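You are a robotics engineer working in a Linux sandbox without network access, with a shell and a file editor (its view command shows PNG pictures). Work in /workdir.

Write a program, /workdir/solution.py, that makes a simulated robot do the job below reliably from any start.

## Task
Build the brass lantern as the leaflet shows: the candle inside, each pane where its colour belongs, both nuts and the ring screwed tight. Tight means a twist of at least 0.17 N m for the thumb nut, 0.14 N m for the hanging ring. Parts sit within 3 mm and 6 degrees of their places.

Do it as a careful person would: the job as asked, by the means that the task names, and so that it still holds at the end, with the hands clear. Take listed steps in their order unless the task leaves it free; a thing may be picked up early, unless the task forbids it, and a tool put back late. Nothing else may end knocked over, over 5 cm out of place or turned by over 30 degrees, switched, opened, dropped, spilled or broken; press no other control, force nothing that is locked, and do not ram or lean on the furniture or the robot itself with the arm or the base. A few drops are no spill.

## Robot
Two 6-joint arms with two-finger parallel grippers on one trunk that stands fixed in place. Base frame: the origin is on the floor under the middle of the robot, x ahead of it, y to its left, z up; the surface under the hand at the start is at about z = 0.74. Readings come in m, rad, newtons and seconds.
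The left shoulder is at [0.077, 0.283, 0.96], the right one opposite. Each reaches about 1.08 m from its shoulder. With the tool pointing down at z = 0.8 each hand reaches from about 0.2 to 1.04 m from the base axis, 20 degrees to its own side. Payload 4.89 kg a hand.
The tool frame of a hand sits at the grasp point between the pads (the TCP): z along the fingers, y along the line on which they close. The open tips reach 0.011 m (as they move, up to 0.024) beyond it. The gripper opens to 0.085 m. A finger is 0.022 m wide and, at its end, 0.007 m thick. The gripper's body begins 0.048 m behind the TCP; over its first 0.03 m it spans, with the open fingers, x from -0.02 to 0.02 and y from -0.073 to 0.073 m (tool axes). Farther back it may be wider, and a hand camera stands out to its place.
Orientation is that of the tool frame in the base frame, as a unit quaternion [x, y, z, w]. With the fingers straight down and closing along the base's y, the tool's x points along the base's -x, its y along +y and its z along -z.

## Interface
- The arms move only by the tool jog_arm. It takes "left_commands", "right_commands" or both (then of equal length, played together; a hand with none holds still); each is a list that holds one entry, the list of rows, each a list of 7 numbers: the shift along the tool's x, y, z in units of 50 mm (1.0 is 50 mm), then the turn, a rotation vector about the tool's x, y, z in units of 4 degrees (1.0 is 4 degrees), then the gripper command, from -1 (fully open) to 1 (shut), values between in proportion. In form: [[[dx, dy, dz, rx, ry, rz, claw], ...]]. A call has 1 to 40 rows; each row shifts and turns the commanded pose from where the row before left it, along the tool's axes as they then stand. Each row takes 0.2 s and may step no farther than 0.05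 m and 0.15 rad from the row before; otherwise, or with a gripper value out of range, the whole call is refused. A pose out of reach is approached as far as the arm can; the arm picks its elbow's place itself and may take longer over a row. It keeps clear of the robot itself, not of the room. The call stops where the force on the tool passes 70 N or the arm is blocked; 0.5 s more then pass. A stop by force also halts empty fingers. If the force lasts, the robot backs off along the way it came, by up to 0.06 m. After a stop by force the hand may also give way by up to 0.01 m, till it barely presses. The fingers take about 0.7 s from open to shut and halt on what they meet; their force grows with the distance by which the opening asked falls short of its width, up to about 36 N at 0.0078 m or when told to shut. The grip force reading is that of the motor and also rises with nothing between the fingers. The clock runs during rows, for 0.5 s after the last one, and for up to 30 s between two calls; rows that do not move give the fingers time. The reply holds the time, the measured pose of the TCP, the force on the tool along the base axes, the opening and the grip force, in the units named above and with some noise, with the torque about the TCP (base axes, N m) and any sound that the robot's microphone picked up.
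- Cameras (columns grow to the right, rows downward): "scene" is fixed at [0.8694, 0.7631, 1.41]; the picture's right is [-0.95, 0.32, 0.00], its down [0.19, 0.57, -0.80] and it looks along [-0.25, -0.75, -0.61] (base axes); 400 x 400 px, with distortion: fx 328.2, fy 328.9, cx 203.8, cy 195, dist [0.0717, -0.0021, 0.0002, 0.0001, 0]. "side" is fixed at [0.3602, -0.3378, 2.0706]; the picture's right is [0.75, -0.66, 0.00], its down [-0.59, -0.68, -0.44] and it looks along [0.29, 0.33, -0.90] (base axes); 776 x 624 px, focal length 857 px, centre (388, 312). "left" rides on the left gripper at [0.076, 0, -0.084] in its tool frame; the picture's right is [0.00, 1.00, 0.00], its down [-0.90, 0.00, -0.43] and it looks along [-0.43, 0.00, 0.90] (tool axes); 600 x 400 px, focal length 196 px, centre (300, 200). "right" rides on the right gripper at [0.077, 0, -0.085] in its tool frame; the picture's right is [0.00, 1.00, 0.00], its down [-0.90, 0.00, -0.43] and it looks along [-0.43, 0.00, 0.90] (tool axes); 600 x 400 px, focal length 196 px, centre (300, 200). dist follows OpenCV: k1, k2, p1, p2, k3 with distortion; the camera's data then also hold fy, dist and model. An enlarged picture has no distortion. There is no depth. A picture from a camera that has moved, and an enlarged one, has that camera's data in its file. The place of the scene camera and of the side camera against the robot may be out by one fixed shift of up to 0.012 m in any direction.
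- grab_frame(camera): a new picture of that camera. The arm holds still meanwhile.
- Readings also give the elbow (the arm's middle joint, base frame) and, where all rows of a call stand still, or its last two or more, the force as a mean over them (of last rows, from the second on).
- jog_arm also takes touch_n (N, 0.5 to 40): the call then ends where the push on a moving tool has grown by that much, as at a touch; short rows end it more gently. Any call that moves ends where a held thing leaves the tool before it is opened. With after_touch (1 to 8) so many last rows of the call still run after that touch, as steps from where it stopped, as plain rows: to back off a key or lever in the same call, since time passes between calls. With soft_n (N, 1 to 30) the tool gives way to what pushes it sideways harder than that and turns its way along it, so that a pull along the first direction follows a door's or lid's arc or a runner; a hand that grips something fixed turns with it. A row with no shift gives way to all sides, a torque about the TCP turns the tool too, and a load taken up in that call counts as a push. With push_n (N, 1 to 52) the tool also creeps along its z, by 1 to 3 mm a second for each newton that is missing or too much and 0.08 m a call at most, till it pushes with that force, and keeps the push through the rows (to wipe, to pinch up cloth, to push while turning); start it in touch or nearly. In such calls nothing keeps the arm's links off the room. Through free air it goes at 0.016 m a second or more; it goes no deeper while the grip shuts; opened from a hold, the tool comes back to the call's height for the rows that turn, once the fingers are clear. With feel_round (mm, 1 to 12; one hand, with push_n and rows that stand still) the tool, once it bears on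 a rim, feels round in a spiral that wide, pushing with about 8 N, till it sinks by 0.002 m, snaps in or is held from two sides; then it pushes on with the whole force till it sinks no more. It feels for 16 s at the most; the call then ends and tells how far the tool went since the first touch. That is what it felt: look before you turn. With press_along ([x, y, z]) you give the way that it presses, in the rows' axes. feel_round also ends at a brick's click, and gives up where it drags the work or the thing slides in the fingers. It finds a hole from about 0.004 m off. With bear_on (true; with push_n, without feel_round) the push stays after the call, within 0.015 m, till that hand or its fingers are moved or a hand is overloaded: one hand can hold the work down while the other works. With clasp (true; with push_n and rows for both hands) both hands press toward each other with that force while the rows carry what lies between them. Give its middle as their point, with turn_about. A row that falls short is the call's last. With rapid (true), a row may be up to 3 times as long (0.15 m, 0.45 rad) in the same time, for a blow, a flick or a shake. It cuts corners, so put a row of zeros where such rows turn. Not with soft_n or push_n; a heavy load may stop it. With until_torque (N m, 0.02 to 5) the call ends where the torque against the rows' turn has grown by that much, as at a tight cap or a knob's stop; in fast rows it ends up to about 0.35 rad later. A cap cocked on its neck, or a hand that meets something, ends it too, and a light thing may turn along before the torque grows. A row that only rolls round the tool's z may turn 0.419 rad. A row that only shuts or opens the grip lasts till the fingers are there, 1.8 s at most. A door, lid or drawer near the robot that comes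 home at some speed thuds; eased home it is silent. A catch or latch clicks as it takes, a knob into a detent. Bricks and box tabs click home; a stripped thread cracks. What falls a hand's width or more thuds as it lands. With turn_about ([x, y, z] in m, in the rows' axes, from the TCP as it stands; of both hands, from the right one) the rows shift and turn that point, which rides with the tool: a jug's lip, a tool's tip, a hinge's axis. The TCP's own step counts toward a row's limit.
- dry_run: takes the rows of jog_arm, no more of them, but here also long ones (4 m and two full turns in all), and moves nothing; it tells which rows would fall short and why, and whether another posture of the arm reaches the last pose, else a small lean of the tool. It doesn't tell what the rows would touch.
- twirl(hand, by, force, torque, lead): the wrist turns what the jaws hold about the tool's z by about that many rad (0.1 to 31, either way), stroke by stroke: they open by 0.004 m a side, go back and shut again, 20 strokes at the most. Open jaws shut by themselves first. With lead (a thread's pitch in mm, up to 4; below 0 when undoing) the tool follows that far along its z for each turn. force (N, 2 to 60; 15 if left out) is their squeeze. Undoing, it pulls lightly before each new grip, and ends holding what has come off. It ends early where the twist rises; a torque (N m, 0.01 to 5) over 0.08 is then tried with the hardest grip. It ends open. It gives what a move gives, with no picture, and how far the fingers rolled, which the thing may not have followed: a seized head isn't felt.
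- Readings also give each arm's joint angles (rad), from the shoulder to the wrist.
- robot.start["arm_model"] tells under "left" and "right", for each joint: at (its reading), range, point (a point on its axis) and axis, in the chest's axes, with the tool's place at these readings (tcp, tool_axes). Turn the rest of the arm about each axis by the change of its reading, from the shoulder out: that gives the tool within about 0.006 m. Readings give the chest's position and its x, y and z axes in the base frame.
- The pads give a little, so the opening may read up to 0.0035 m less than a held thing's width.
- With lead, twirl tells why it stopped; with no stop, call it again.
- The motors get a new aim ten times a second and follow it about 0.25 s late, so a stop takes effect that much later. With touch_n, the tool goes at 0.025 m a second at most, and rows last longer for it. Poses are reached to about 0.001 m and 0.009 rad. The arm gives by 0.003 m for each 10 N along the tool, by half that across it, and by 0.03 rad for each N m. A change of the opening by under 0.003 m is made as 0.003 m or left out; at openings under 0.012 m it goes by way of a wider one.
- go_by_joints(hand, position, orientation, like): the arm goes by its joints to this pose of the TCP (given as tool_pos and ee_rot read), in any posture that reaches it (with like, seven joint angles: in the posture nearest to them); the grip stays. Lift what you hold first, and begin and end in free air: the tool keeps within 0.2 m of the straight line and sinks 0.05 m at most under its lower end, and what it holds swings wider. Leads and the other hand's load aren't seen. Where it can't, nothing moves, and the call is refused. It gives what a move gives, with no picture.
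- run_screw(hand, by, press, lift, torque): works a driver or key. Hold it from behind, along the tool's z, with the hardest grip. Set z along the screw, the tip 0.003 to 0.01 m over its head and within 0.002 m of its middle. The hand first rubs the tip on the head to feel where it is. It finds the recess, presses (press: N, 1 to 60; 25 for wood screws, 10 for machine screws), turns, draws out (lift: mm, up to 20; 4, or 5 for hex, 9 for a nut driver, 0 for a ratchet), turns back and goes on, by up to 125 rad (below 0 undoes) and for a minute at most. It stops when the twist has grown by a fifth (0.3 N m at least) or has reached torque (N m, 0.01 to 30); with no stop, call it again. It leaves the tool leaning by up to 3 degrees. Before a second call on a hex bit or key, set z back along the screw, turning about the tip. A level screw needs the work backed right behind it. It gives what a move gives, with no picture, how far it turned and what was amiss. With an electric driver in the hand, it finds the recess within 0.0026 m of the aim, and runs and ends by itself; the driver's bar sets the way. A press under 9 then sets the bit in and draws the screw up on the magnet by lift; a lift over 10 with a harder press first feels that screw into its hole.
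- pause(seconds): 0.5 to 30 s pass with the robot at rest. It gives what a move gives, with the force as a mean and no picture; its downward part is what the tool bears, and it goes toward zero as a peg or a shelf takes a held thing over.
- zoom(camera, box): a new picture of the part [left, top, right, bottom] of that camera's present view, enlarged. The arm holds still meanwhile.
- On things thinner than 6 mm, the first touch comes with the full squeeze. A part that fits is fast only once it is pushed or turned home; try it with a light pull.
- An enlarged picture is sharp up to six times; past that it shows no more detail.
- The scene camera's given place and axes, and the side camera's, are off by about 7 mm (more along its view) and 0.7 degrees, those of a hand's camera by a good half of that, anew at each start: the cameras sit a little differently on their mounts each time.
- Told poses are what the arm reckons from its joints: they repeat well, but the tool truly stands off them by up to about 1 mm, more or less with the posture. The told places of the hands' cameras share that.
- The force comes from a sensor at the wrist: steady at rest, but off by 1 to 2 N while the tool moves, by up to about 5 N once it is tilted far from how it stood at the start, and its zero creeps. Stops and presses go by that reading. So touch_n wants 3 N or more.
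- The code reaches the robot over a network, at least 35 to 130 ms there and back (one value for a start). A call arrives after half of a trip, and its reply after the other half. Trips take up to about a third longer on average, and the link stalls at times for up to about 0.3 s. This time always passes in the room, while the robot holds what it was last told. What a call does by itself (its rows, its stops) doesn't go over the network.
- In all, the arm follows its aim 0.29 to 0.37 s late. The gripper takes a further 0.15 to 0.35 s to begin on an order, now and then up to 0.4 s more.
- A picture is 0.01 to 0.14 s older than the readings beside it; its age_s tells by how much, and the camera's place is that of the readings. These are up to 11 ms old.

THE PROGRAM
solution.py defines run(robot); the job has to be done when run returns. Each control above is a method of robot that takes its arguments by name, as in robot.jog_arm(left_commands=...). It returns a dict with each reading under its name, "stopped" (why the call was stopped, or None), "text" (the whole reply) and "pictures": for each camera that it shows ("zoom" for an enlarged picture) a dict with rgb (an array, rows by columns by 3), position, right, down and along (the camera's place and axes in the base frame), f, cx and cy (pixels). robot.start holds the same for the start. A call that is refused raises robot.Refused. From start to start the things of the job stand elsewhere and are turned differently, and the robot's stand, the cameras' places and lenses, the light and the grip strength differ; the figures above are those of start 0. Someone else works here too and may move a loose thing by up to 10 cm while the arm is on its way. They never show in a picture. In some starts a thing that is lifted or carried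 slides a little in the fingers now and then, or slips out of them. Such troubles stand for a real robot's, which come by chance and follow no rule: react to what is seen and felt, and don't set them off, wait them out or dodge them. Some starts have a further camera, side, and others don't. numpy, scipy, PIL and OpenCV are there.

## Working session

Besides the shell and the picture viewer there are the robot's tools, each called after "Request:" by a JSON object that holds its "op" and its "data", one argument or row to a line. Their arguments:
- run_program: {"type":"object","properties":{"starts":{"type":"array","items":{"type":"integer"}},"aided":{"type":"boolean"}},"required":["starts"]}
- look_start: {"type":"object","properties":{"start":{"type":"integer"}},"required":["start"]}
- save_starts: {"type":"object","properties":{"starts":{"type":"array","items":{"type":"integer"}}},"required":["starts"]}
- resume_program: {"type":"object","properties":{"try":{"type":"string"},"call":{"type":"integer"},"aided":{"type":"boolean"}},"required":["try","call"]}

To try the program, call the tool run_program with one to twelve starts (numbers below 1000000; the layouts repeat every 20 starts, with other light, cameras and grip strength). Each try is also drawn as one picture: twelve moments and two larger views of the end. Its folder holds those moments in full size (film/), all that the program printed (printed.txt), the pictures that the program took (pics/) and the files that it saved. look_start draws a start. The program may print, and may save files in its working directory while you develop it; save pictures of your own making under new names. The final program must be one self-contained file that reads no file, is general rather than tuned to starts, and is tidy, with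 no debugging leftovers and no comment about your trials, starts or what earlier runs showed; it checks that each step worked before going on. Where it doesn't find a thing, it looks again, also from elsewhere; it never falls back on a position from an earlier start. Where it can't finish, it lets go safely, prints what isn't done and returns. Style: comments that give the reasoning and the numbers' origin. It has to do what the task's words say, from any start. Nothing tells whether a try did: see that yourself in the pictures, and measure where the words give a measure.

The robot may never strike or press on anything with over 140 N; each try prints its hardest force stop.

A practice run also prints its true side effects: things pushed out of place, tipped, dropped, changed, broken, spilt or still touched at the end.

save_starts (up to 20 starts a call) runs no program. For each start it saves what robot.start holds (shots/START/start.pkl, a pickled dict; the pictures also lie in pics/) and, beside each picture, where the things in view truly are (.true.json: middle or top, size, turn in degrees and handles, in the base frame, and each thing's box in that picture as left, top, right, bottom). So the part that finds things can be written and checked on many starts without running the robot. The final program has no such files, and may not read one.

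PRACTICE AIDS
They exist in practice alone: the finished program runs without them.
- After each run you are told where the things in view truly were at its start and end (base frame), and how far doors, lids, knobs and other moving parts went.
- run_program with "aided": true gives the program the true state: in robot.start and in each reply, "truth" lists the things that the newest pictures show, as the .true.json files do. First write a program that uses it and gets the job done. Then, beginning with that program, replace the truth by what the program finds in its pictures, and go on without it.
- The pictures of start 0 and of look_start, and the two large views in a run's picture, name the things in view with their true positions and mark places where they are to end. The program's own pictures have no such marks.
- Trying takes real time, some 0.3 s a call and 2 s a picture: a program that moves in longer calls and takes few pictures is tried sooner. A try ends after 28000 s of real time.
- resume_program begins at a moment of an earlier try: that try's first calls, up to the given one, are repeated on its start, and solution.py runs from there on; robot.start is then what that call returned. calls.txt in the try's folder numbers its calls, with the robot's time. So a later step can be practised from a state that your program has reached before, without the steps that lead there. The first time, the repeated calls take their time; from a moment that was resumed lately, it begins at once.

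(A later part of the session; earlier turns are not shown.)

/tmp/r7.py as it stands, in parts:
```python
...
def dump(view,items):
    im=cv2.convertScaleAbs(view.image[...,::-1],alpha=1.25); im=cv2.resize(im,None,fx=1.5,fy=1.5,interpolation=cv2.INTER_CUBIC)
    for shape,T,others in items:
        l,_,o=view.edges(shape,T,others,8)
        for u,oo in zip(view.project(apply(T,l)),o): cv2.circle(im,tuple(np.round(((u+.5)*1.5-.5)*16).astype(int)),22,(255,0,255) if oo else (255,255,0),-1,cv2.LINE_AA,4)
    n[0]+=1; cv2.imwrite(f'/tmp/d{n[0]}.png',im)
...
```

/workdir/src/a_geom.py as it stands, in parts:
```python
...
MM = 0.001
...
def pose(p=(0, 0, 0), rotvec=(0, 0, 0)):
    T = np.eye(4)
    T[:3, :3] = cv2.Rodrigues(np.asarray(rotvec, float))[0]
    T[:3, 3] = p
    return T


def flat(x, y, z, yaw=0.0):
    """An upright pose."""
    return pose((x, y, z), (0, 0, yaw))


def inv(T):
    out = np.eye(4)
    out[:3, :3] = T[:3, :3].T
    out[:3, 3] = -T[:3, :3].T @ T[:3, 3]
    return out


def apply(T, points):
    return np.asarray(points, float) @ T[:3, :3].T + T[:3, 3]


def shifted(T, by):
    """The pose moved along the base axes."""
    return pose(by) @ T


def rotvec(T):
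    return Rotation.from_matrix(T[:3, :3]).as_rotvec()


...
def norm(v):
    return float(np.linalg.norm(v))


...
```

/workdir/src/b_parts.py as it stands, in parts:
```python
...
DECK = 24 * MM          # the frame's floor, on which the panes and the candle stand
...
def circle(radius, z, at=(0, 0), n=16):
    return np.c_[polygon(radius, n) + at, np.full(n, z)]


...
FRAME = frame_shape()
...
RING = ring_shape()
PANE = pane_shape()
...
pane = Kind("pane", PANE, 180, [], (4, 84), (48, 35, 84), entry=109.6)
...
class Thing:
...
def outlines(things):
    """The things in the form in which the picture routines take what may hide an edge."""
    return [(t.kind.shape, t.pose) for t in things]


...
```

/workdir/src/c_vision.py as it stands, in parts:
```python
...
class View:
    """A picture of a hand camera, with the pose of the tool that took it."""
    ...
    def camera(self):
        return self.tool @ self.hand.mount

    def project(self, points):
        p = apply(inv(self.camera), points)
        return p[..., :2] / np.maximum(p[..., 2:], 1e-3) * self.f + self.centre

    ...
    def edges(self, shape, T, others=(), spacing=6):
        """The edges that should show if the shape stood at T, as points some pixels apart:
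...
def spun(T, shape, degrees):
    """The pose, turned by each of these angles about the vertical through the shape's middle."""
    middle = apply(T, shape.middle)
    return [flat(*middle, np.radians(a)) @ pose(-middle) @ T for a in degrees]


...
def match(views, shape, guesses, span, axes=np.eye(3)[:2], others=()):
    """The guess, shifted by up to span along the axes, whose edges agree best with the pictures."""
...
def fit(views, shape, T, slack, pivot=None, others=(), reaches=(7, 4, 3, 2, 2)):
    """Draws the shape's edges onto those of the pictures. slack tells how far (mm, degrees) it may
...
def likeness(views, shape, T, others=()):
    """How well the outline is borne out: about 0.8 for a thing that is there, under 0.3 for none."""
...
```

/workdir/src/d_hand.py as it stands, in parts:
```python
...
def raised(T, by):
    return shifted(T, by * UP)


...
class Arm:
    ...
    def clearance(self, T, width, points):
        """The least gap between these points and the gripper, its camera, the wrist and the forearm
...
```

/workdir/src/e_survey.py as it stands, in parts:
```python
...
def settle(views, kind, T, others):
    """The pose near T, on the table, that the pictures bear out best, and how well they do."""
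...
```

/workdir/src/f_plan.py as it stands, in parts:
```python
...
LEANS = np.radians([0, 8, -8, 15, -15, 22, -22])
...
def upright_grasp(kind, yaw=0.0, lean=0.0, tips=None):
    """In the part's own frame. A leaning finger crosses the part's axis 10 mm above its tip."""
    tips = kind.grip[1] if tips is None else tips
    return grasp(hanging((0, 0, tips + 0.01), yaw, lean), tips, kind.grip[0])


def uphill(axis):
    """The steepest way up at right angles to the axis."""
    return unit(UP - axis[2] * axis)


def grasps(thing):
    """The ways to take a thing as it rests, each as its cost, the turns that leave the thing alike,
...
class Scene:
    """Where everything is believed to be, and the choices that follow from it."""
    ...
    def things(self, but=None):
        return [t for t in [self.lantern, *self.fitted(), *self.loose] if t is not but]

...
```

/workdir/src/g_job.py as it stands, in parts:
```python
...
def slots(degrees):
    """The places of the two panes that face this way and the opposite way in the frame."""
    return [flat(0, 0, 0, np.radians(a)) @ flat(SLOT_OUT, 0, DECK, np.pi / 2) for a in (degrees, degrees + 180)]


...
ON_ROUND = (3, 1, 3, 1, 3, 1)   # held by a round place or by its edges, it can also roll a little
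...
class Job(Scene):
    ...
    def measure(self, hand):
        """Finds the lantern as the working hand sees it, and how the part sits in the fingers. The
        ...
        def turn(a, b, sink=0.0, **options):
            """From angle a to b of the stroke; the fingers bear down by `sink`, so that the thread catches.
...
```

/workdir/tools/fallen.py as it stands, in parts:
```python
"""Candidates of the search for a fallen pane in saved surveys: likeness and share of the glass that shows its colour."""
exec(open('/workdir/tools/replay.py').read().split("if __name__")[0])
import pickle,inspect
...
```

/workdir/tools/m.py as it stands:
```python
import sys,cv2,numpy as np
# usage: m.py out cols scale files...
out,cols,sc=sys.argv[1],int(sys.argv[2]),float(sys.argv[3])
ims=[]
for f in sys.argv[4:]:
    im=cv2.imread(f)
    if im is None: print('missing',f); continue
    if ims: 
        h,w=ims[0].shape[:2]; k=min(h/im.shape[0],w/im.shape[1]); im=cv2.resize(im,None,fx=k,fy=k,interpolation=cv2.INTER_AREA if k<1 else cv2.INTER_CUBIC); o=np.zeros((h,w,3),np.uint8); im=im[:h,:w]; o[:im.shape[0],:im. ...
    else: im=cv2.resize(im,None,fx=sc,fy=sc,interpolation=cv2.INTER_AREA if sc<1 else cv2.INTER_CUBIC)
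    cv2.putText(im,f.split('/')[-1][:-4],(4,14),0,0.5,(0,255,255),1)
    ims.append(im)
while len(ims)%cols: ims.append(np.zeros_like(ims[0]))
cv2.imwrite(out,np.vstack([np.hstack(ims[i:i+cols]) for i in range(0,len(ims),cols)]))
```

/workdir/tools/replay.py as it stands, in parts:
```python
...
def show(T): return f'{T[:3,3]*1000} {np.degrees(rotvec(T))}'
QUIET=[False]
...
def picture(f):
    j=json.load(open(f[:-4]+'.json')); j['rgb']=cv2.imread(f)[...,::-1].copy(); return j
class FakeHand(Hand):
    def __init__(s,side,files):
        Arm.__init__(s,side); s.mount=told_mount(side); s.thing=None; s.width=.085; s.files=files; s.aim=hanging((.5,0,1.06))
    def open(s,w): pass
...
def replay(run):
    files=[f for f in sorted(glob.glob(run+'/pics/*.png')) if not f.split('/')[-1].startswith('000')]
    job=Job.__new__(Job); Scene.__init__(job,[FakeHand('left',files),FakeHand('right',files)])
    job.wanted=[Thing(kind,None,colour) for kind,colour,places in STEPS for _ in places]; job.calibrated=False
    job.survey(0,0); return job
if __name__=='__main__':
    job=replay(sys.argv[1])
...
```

```bash
cd /workdir && export OMP_NUM_THREADS=1 && cat > /tmp/d1.py <<'E'
exec(open('/workdir/tools/replay.py').read().split("if __name__")[0])
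import pickle
QUIET[0]=True
run=sys.argv[1]
job=replay(run)
pickle.dump(dict(mounts=[h.mount for h in job.hands],lantern=job.lantern.pose,loose=[(t.kind.name,t.pose,t.colour) for t in job.loose],clutter=job.clutter,inland=job.inland),open('/tmp/st_'+run.split('start')[-1]+'.pkl','wb'))
print(show(job.lantern.pose))
E
(python /tmp/d1.py runs/029_start677718 & python /tmp/d1.py runs/029_start644408; wait; python /tmp/d1.py runs/029_start722209)
cat > /tmp/d2.py <<'E'
exec(open('/workdir/tools/replay.py').read().split("if __name__")[0])
import pickle
def load(n):
    st=pickle.load(open(f'/tmp/st_{n}.pkl','rb'))
    job=Job.__new__(Job); Scene.__init__(job,[FakeHand('left',[]),FakeHand('right',[])])
    for h,m in zip(job.hands,st['mounts']): h.mount=m
    job.lantern=Thing(frame,st['lantern']); job.clutter=st['clutter']; job.inland=st['inland']
    job.loose=[Thing(globals()[k],T,c) for k,T,c in st['loose']]
    return job
def draw(view,shape,T,others=()):
    im=cv2.convertScaleAbs(view.image[...,::-1],alpha=1.25).copy()
    l,n,o=view.edges(shape,T,others,6)
    for u,oo in zip(view.project(apply(T,l)),o): cv2.circle(im,tuple(np.round(u*16).astype(int)),18,(255,0,255) if oo else (255,255,0),-1,cv2.LINE_AA,4)
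    return im
E
cat > /tmp/d3.py <<'E'
exec(open('/tmp/d2.py').read())
job=load(677718); P='runs/029_start677718/pics/'
job.built[Thing(candle,None)]=flat(0,0,DECK)
for p in slots(30): job.built[Thing(pane,None,'red')]=p
L,R=job.hands; L.width=.004
_follow=follow; LOG=[]
def follow(views,shape,T,*a,**k):
    q,M=_follow(views,shape,T,*a,**k)
    if shape is PANE: LOG.append((views,q,M,a[1]))
    return q,M
own=View(picture(P+'191_zoom.png'),L)
print('tool',show(own.tool), 'lean', np.degrees(np.arccos(-own.tool[2,2])))
L.thing=Thing(pane,None,'green')
best=None
for lean in LEANS:
    G=upright_grasp(pane,0,lean); T=own.tool@inv(G)
    if T[2,2]>.999: L.held=inv(G)
L.held0=L.held
ims=[]
for a in (191,196,205,210,219,247,256):
    L.files=[P+f'{a}_zoom.png']; R.files=[P+f'{a+1}_zoom.png',P+f'{a+2}_zoom.png']
    job.measure(L); views,q,M,others=LOG[-1]
    print(a,'q %.2f'%q,[round(likeness([v],PANE,M,others),2) for v in views],'held',show(inv(L.held0)@L.held),'in frame',show(inv(job.lantern.pose)@M))
    if a in(191,196,219): ims+= [draw(v,PANE,M,others) for v in views]
cv2.imwrite('/tmp/v4.png',np.vstack([np.hstack(ims[i:i+2]) for i in (0,2,4)]))
E
python /tmp/d3.py
```

```text
[746.24   15.956 740.   ] [-0.    -0.    22.996]
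[797.596  44.091 740.   ] [-0.     0.    -2.606]
[625.817 160.899 740.   ] [-0.     0.    92.896]
tool [797.689  93.153 986.4  ] [  3.92  179.847  -0.108] lean 0.12998505321479126
191 q 0.84 [np.float64(0.83), np.float64(0.86)] held [-11.427   0.      0.389] [ 0.    -0.188 -0.   ] in frame [-12.787  49.024 138.874] [-0.066 -0.3    0.099]
196 q 0.79 [np.float64(0.74), np.float64(0.84)] held [-11.804   0.      0.406] [0.    0.163 0.   ] in frame [  0.116  50.037 138.594] [-0.066  0.048  0.205]
205 q 0.79 [np.float64(0.76), np.float64(0.83)] held [-11.825  -0.      0.494] [0.    0.184 0.   ] in frame [  0.227  50.196 138.272] [-0.064  0.077  0.172]
210 q 0.79 [np.float64(0.73), np.float64(0.85)] held [-11.855  -0.      0.423] [0.    0.201 0.   ] in frame [ -0.562  50.399 138.618] [ 0.233  0.08  -0.168]
219 q 0.77 [np.float64(0.71), np.float64(0.83)] held [-11.717  -0.      0.517] [0.    0.179 0.   ] in frame [ -0.594  50.429 138.204] [ 0.234  0.067 -0.11 ]
247 q 0.86 [np.float64(0.8), np.float64(0.93)] held [-11.586   0.      0.233] [ 0.    -0.186  0.   ] in frame [ -0.23   48.927 138.056] [0.143 0.022 0.199]
256 q 0.86 [np.float64(0.79), np.float64(0.94)] held [-11.561   0.      0.213] [ 0.    -0.222  0.   ] in frame [ -1.067  49.639 137.747] [0.001 0.426 0.114]
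```

View /tmp/v4.png

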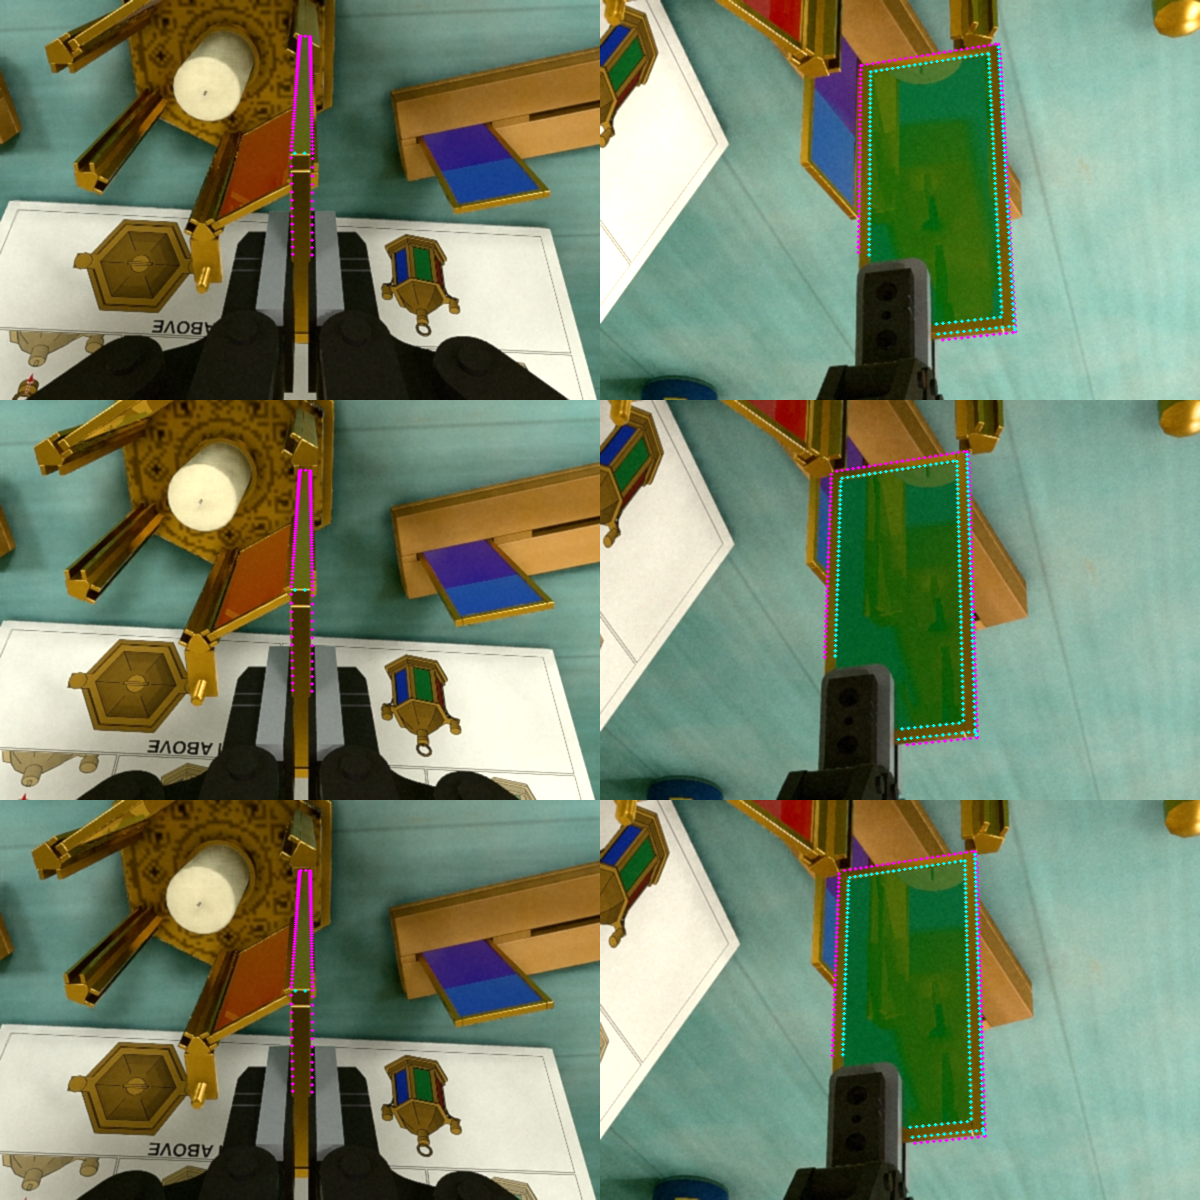

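```bash
cd /workdir && export OMP_NUM_THREADS=1 && sed -n 160,192p runs/029_start677718/calls.txt | tr '\n' ';'; echo; echo normal; sed -n 72,84p runs/029_start644408/calls.txt | tr '\n' ';'; echo; cat > /tmp/d4.py <<'E'
exec(open('/tmp/d2.py').read())
job=load(644408); P='runs/029_start644408/pics/'
job.built[Thing(candle,None)]=flat(0,0,DECK)
job.built[Thing(pane,None,'red')]=slots(30)[0]
R,L=job.hands; L.width=.004
own=View(picture(P+'117_zoom.png'),L)
L.thing=Thing(pane,None,'red')
for lean in LEANS:
    G=upright_grasp(pane,0,lean); T=own.tool@inv(G)
    if T[2,2]>.999: L.held=inv(G); print('lean',np.degrees(lean))
L.held0=L.held
for a in (117,123,132,137,146):
    L.files=[P+f'{a}_zoom.png']; R.files=[P+f'{a+1}_zoom.png',P+f'{a+2}_zoom.png']
    job.measure(L); print(a,'held',show(inv(L.held0)@L.held))
pts=apply(job.lantern.pose,FRAME.wire)
for pl in slots(30)[1:]:
  for t in pane.turns:
    print([round(L.clearance(raised(job.lantern.pose@pl@t@inv(L.held),h*MM),.016,pts)*1000,1) for h in range(0,45,5)])
E
python /tmp/d4.py; C=runs/029_start722209; ls $C/pics/*.png | awk -F/ '{print $4}' | tr '\n' ' ' | rev | cut -c1-1100 | rev
```

```text
160 323.6 s zoom;161 324.1 s zoom;162 324.5 s zoom;163 326.1 s jog_arm;164 327.9 s jog_arm;165 328.0 s zoom;166 328.5 s zoom;167 328.9 s zoom;168 330.3 s jog_arm;169 332.1 s jog_arm;170 336.5 s jog_arm;171 338.1 s jog_arm;172 341.1 s jog_arm;173 341.2 s zoom;174 341.7 s zoom;175 342.2 s zoom;176 343.6 s jog_arm;177 345.4 s jog_arm;178 345.5 s zoom;179 346.0 s zoom;180 346.4 s zoom;181 347.8 s jog_arm;182 349.5 s jog_arm;183 354.0 s jog_arm;184 355.6 s jog_arm;185 358.6 s jog_arm;186 358.7 s zoom;187 359.2 s zoom;188 359.6 s zoom;189 361.0 s jog_arm;190 362.8 s jog_arm;191 367.3 s jog_arm;192 368.9 s jog_arm;
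normal
72 158.0 s zoom;73 158.4 s zoom;74 159.5 s jog_arm;75 161.2 s jog_arm;76 166.0 s jog_arm;77 168.1 s jog_arm;78 169.5 s jog_arm;79 171.8 s jog_arm;80 172.2 s zoom;81 172.6 s zoom;82 174.4 s jog_arm;83 177.9 s jog_arm;84 183.9 s jog_arm;
lean 22.0
117 held [-13.272   0.      0.78 ] [ 0.     0.154 -0.   ]
123 held [-13.222   0.      0.799] [-0.    0.18 -0.  ]
132 held [-13.279   0.      0.801] [-0.     0.119 -0.   ]
137 held [-13.203   0.      0.812] [-0.     0.201 -0.   ]
146 held [-13.221   0.      1.179] [-0.     0.114 -0.   ]
[np.float64(-1.6), np.float64(-0.3), np.float64(1.6), np.float64(1.9), np.float64(2.7), np.float64(3.4), np.float64(3.4), np.float64(6.5), np.float64(10.4)]
[np.float64(-5.7), np.float64(-3.0), np.float64(-1.0), np.float64(0.5), np.float64(2.3), np.float64(3.4), np.float64(3.4), np.float64(6.5), np.float64(9.9)]bash: rev: command not found
bash: rev: command not found
```

```bash
cd /workdir && export OMP_NUM_THREADS=1 && cat > /tmp/d5.py <<'E'
exec(open('/tmp/d2.py').read())
ims=[]
for n,pic,side,xy in ((677718,145,0,(.829,.338)),(677718,182,0,(.829,.338)),(644408,107,1,(.914,-.071))):
    job=load(n); P=f'runs/029_start{n}/pics/'
    h=job.hands[side]; h.width=.022
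    th=min([t for t in job.loose if t.kind is pane],key=lambda t:norm(t.pose[:2,3]-xy))
    v=View(picture(P+f'{pic}_zoom.png'),h); others=outlines(job.things(but=th))
    print(n,pic,'survey',show(th.pose),'tool in pane',(inv(th.pose)@v.tool)[:3,3]*1000)
    q,T=follow([v],PANE,th.pose,(3,3,0,2,0,3),others,th.pose)
    print('  follow %.2f'%q,show(inv(th.pose)@T))
    ims.append(draw(v,PANE,T,others))
    best=[]
    for a in (-4,-3,-2,-1,0,1,2,3,4):
        T=fit([v],PANE,th.pose@pose(rotvec=(np.radians(a),0,0)),(3,3,0,2,0,3),th.pose,others,(7,4,3,2,2))
        best.append((likeness([v],PANE,T,others),T)); print('    ',a,'%.2f'%best[-1][0],show(inv(th.pose)@T))
    ims.append(draw(v,PANE,max(best,key=first)[1],others))
cv2.imwrite('/tmp/v5.png',np.vstack([np.hstack(ims[i:i+2]) for i in (0,2,4)]))
E
python /tmp/d5.py; C=runs/029_start722209; ls $C/pics/*.png | awk -F/ '{print $4}' | tail -85 | tr '\n' ' '
```

```text
677718 145 survey [828.051 336.502 748.   ] [ 0.     0.    99.913] tool in pane [  0.697   1.863 163.076]
  follow 0.87 [ 0.919 -0.042  0.   ] [ 0.053 -0.     0.176]
     -4 0.38 [-0.019  3.782  0.   ] [-0.021 -0.013  0.378]
     -3 0.38 [-0.491  3.832  0.   ] [ 0.036 -0.012  0.47 ]
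     -2 0.31 [-0.184 -0.618 -0.   ] [-2.307  0.02  -1.138]
     -1 0.87 [ 0.802 -0.057 -0.   ] [ 0.045 -0.002  0.184]
     0 0.87 [ 0.815 -0.05  -0.   ] [0.049 0.    0.178]
     1 0.84 [-0.408 -0.095 -0.   ] [0.029 0.002 0.173]
     2 0.36 [1.897 1.473 0.   ] [2.93  0.    0.022]
     3 0.36 [-0.281  1.607  0.   ] [ 3.417 -0.015 -0.573]
     4 0.19 [-0.696  1.687  0.   ] [4.978 0.01  0.292]
677718 182 survey [828.051 336.502 748.   ] [ 0.     0.    99.913] tool in pane [  0.951   0.092 164.631]
  follow 0.83 [-7.404 -0.566  0.001] [-0.429 -0.     0.119]
     -4 0.38 [-2.848 -0.189  0.   ] [-4.185  0.018 -0.517]
     -3 0.83 [1.608 1.159 0.   ] [-1.713  0.028 -1.071]
     -2 0.86 [ 1.432  0.946 -0.   ] [-1.543 -0.001  0.033]
     -1 0.47 [ 0.221  0.708 -0.   ] [ 0.029 -0.012  1.402]
     0 0.77 [-1.415 -0.4   -0.   ] [-0.338 -0.     0.018]
     1 0.69 [ 0.636 -2.954 -0.   ] [-1.384 -0.001 -0.076]
     2 0.37 [0.084 0.52  0.   ] [2.352 0.002 0.101]
     3 0.25 [ 0.915 -1.092  0.   ] [ 1.498 -0.008 -0.292]
     4 0.19 [-0.689 -0.359  0.   ] [ 2.804 -0.032 -0.908]
644408 107 survey [913.625 -70.28  748.   ] [ 0.    -0.    97.368] tool in pane [ -7.572   3.425 165.732]
  follow 0.47 [ 1.581 -1.199 -0.   ] [-0.714 -0.     2.255]
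     -4 0.30 [-0.225  0.465  0.   ] [-3.088 -0.032  0.922]
     -3 0.29 [-0.044  0.174  0.   ] [-2.772 -0.003  0.102]
     -2 0.39 [-1.237  1.37   0.   ] [-1.122 -0.007  0.377]
     -1 0.37 [ 0.732 -0.161  0.   ] [-0.801  0.001 -0.118]
     0 0.64 [ 0.533 -1.133 -0.   ] [-0.498 -0.     1.185]
     1 0.55 [-1.165 -2.013 -0.   ] [-0.702  0.001  0.148]
     2 0.27 [-1.107 -1.062 -0.   ] [1.685 0.001 0.074]
     3 0.22 [-0.3   -1.191  0.   ] [ 1.614 -0.004 -0.151]
     4 0.15 [-0.581 -0.421  0.   ] [ 3.994 -0.024 -0.699]
348_zoom.png 349_zoom.png 352_zoom.png 407_zoom.png 410_zoom.png 411_zoom.png 416_zoom.png 426_left.png 428_left.png 430_left.png 432_left.png 434_left.png 437_right.png 439_right.png 442_right.png 444_right.png 446_right.png 450_zoom.png 458_zoom.png 459_zoom.png 461_zoom.png 464_zoom.png 465_zoom.png 466_zoom.png 471_zoom.png 472_zoom.png 475_zoom.png 532_zoom.png 535_zoom.png 536_zoom.png 540_zoom.png 546_zoom.png 550_zoom.png 564_left.png 566_left.png 568_left.png 570_left.png 572_left.png 576_right.png 578_right.png 580_right.png 582_right.png 585_right.png 589_zoom.png 595_zoom.png 599_zoom.png 613_left.png 615_left.png 617_left.png 619_left.png 621_left.png 625_right.png 627_right.png 629_right.png 631_right.png 633_right.png 637_zoom.png 644_zoom.png 648_zoom.png 661_left.png 663_left.png 665_left.png 667_left.png 669_left.png 674_right.png 676_right.png 678_right.png 680_right.png 682_right.png 686_zoom.png 692_zoom.png 696_zoom.png 710_zoom.png 719_zoom.png 720_zoom.png 721_zoom.png 724_zoom.png 725_zoom.png 726_zoom.png 731_zoom.png 732_zoom.png 736_zoom.png 783_zoom.png 786_zoom.png 787_zoom.png 
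```

View /tmp/v5.png

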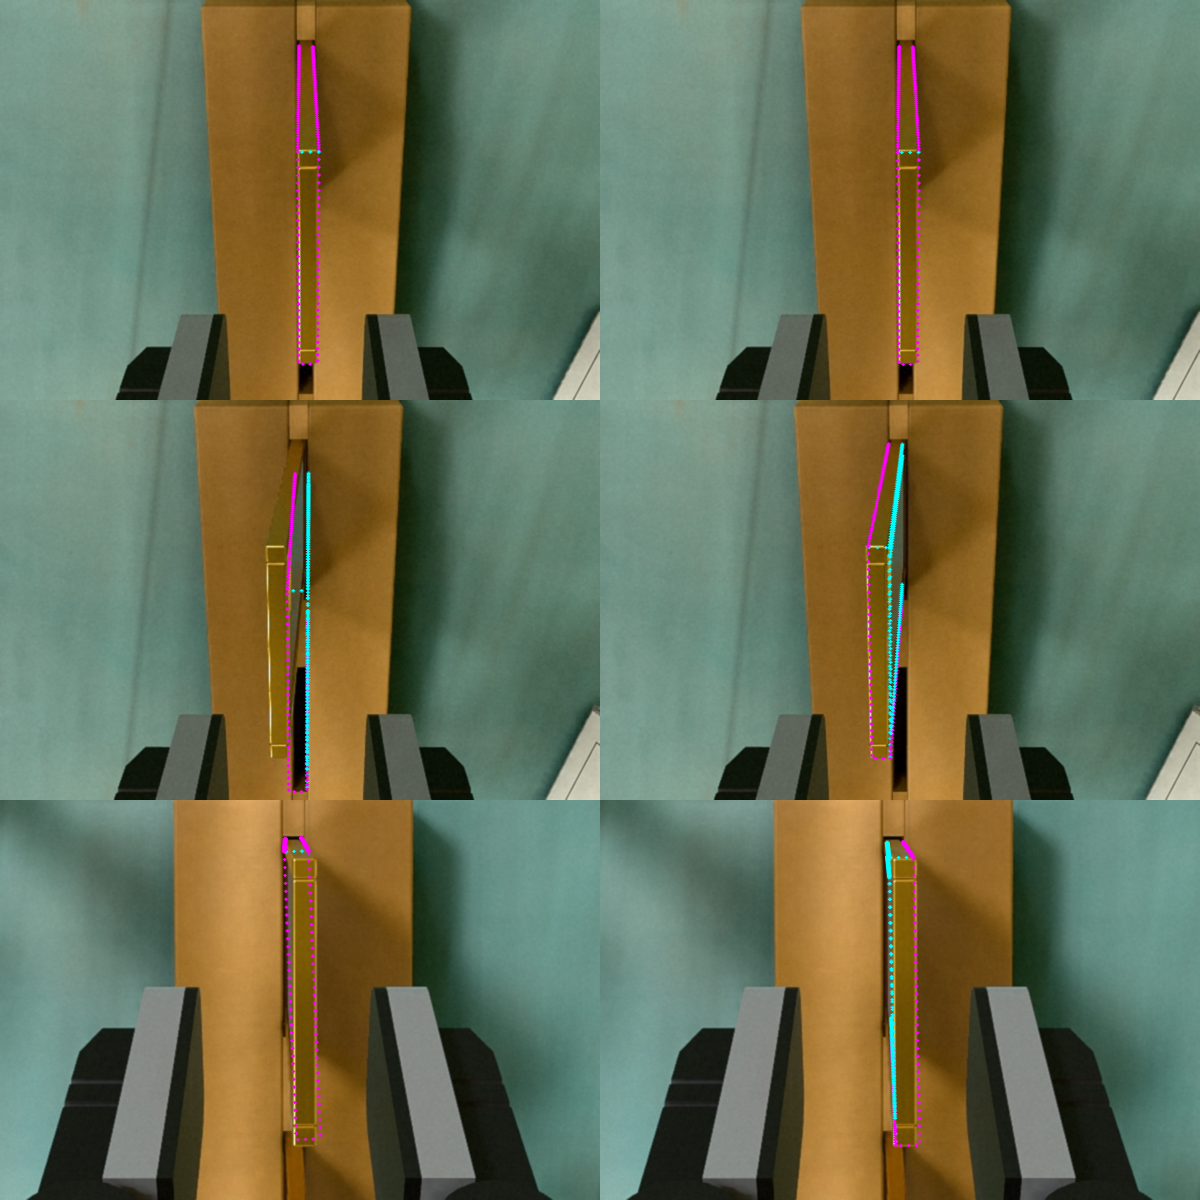

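```bash
cd /workdir && export OMP_NUM_THREADS=1 && (ls -d runs/028_* runs/029_* runs/027_* | grep -v "677718\|644408\|722209" | xargs -P2 -n1 python /tmp/d1.py > /tmp/d1.log 2>&1 &) ; C=runs/029_start722209/pics; python tools/m.py /tmp/v6.png 3 0.7 $C/540_zoom.png $C/546_zoom.png $C/550_zoom.png $C/589_zoom.png $C/595_zoom.png $C/599_zoom.png $C/637_zoom.png $C/644_zoom.png $C/648_zoom.png $C/686_zoom.png $C/692_zoom.png $C/696_zoom.png
```

```text
(no output)
```

View /tmp/v6.png

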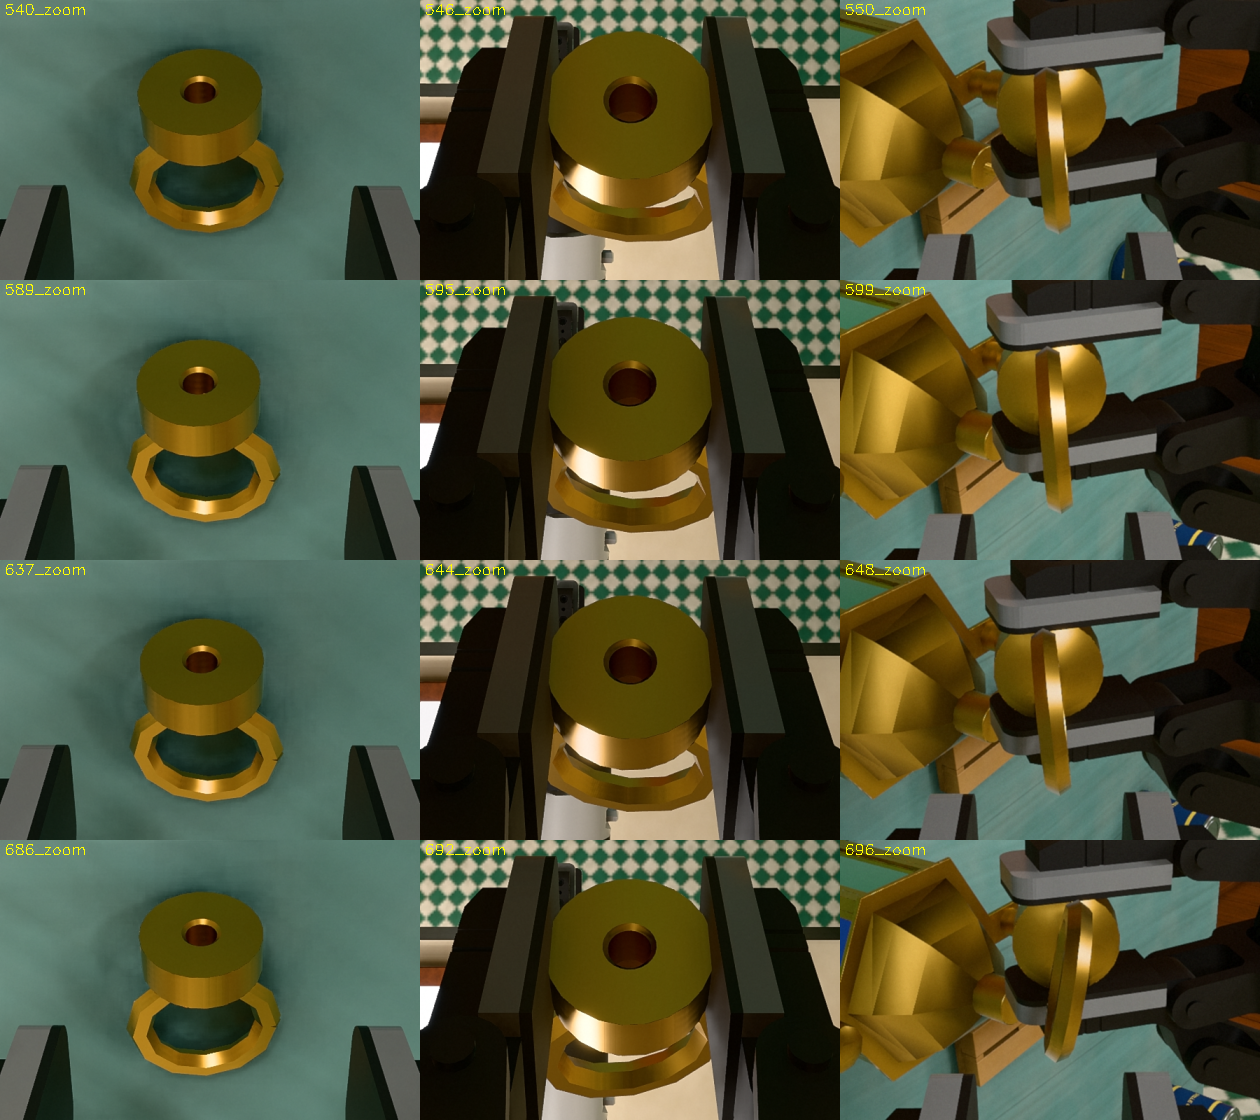

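```bash
cd /workdir && export OMP_NUM_THREADS=1 && cat > /tmp/d6.py <<'E'
exec(open('/tmp/d2.py').read())
job=load(722209); P='runs/029_start722209/pics/'
L,R=job.hands; th=[t for t in job.loose if t.kind is ring][0]
ims=[]
for a,b,c in ((540,546,550),(589,595,599),(637,644,648),(686,692,696)):
    L.width=.044; v=View(picture(P+f'{a}_zoom.png'),L)
    T0=match([v],RING,spun(th.pose,RING,range(-20,21,4)),.02)
    q,T=settle([v],ring,T0,[]); th.pose=T
    best=min(((norm(shifted(T@turn@G,0.055*uphill((T@turn@G)[:3,1]))-v.tool),turn,G) for _,turns,G in grasps(th) for turn in turns),key=first)
    G=best[2]; print(a,'q %.2f'%q,'match %.3f'%best[0],show(G))
    L.width=.0245; own=View(picture(P+f'{b}_zoom.png'),L)
    q,T=follow([own],RING,own.tool@inv(G),ON_ROUND,(),own.tool,own.tool[:3,::2].T)
    print('  own %.2f'%q,show(G@inv(own.tool)@T))
    R.width=.0233; view=View(picture(P+f'{c}_zoom.png'),R); fingers=[(own.gripper,own.tool)]
    q,M=follow([view],RING,T,(3,3,3,1,1,1),fingers,axes=view.camera[:3,:2].T)
    print('  taker %.2f'%q,show(inv(T)@M),'tool in ring',show(inv(T)@view.tool))
    ims+=[draw(own,RING,T),draw(view,RING,M,fingers)]
    g=[T@flat(0,0,0,np.radians(r)) for r in range(-21,22,3)]
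    M=match([view],RING,g,.006,view.camera[:3,:2].T,fingers)
    M=fit([view],RING,M,(3,3,3,1,1,3),M,fingers); print('  spun %.2f'%likeness([view],RING,M,fingers),show(inv(T)@M)); ims.append(draw(view,RING,M,fingers))
cv2.imwrite('/tmp/v7.png',cv2.resize(np.vstack([np.hstack(ims[i:i+3]) for i in (0,3,6,9)]),None,fx=.72,fy=.72,interpolation=cv2.INTER_AREA))
E
python /tmp/d6.py; grep -n "def settle" -A22 src/e_survey.py
```

```text
540 q 0.89 match 0.079 [ 0.    11.163 -1.117] [ 57.658  57.658 -75.962]
  own 0.46 [ 0.025  1.801 -1.799] [2.823 0.302 0.648]
  taker 0.27 [ 0.532  0.847 -0.39 ] [ 2.118 -0.482 -1.513] tool in ring [-0.358  0.665 98.395] [   0.167 -179.969   -0.093]
  spun 0.85 [ 0.674  0.879 -0.255] [-0.706 -0.762  4.517]
589 q 0.75 match 0.042 [ 0.    11.163 -1.117] [ 57.658  57.658 -75.962]
  own 0.58 [-0.046  1.418 -0.1  ] [ 1.576 -0.072 -0.128]
  taker 0.30 [ 0.374  1.183 -0.934] [ 1.416  0.04  -0.791] tool in ring [ 0.07   1.095 97.644] [  -0.021 -179.943    0.107]
  spun 0.88 [ 0.415  1.103 -0.824] [-1.404  0.098  4.48 ]
637 q 0.76 match 0.037 [ 0.    11.163 -1.117] [ 57.658  57.658 -75.962]
  own 0.54 [ 0.024  1.282 -0.404] [ 1.398 -0.476  0.248]
  taker 0.31 [-0.389  1.068  1.406] [ 1.928 -0.852 -0.121] tool in ring [-0.148  1.157 97.895] [  -0.095 -179.884   -0.281]
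  spun 0.88 [ 0.682  0.815 -0.559] [-1.422 -0.03   5.444]
686 q 0.75 match 0.046 [ 0.    11.163 -1.117] [ 57.658  57.658 -75.962]
  own 0.40 [ 0.11  -1.886  4.076] [-0.146  0.702 -0.525]
  taker 0.38 [-1.652  4.524 -0.958] [ 0.749 -0.012 -0.567] tool in ring [-0.081  1.176 97.331] [   0.277 -179.841    0.048]
  spun 0.81 [ 0.355  4.987 -5.24 ] [ 0.311 -0.297 -9.127]
215:def settle(views, kind, T, others):
216-    """The pose near T, on the table, that the pictures bear out best, and how well they do."""
217-    views = [v for v in views if v.shows(v.project(apply(T, kind.shape.middle)))]
218-    spin = 0 if kind.round and T[2, 2] > 0.9 else 2
219-    angles = np.degrees(4 * MM / kind.shape.radius) * np.arange(-spin, spin + 1)
220-    T = match(views, kind.shape, spun(T, kind.shape, angles), 0.008, others=others)
221-    T = fit(views, kind.shape, T, (4, 4, 0, 0, 0, 2 * spin), others=others, reaches=(7, 4, 3, 2, 2))
222-    return likeness(views, kind.shape, T, others), T
223-
224-
225-def best_side(views, shape, T):
226-    """The frame's likeness and pose, turned by one side if it fits better so: only its two brackets
227-    tell the hexagon's sides apart."""
228-    poses = [T @ flat(0, 0, 0, turn) for turn in np.radians([0, 60, -60])]
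229-    return max(((likeness(views, shape, U), U) for U in poses), key=first)
230-
231-
232-def calibrate(hand, views, T):
233-    """Sets the hand's camera mount by pictures of the frame from three sides, and gives the frame's
234-    likeness and pose. The told mount is some 4 mm and 0.4 degrees out: more than the grooves allow."""
235-    marks, seen = FRAME.corners[::7], []
236-    for view in views:
237-        own = match([view], FRAME, spun(T, FRAME, (-4, 0, 4)), 0.02)
```

View /tmp/v7.png

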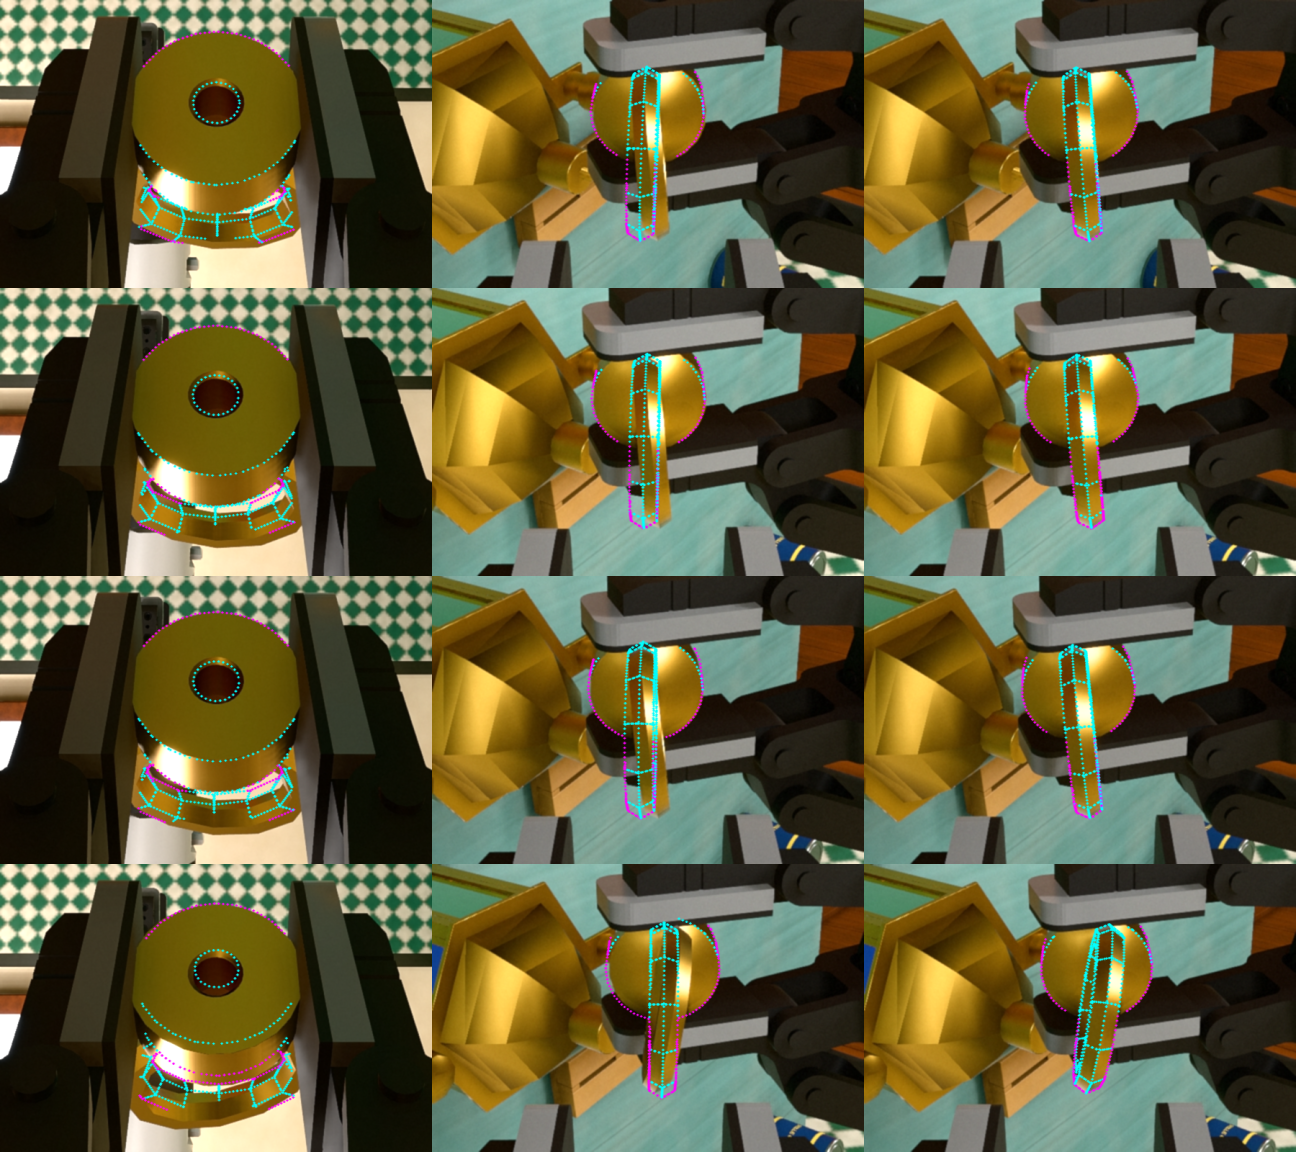

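```bash
cd /workdir && export OMP_NUM_THREADS=1 && cat > /tmp/d7.py <<'E'
exec(open('/tmp/d2.py').read())
import os
rng=np.random.default_rng(0)
def new(v,T0,others):
    leans=[T0@pose(rotvec=(a,0,0)) for a in np.radians(np.arange(-3,3.1,.5))]
    T=match([v],PANE,leans,0.004,others=others)
    T=fit([v],PANE,T,(3,3,0,2,0,3),T0,others)
    return likeness([v],PANE,T,others),T
def new2(v,T0,others):
    c=[]
    for a in np.radians(np.arange(-3,3.1,1)):
        T=match([v],PANE,[T0@pose(rotvec=(a,0,0))],0.004,others=others)
        T=fit([v],PANE,T,(3,3,0,2,0,3),T0,others); c.append((likeness([v],PANE,T,others),T))
    return max(c,key=first)
for run in sys.argv[1:]:
    n=run.split('start')[-1]
    if not os.path.exists(f'/tmp/st_{n}.pkl'): continue
    job=load(n); out=[]
    panes=[t for t in job.loose if t.kind is pane]
    for f in sorted(glob.glob(run+'/pics/*_zoom.json')):
        j=json.load(open(f)); p=np.array(j['position'])
        if p[2]>1.05: continue
        h=job.hands[0]; h.width=.022
        pic=picture(f[:-5]+'.png'); v=View(pic,h)
        if not panes: break
        th=min(panes,key=lambda t:norm((t.pose-v.tool)[:2,3])); rel=(inv(th.pose)@v.tool)[:3,3]
        if norm(rel-[0,0,.164])>.025: continue
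        h=job.hands[int(th.pose[1,3]<.05)]; h.width=.022; v=View(pic,h); others=outlines(job.things(but=th))
        s=f'{n} {f[-13:-10]}'
        for fn in (lambda v,T,o: follow([v],PANE,T,(3,3,0,2,0,3),o,T),new,new2):
            r=[]
            for k in range(3):
                T0=th.pose@flat(*rng.normal(0,.0007,2)*(k>0),0,rng.normal(0,.005)*(k>0))
                q,T=fn(v,T0,others); D=inv(th.pose)@T; r.append((q,D[0,3]*1000,D[1,3]*1000,np.degrees(rotvec(D))[0],np.degrees(rotvec(D))[2]))
            r=np.array(r); s+=' | q %.2f x %5.1f y %5.1f lean %4.1f yaw %4.1f'%(r[:,0].min(),*[r[np.abs(r[:,i]).argmax(),i] for i in (1,2,3,4)])
        print(s,flush=True)
E
sleep 100; ls /tmp/st_*.pkl | wc -l; cat /tmp/d1.log | grep -i "error\|trouble"
```

```text
19
```

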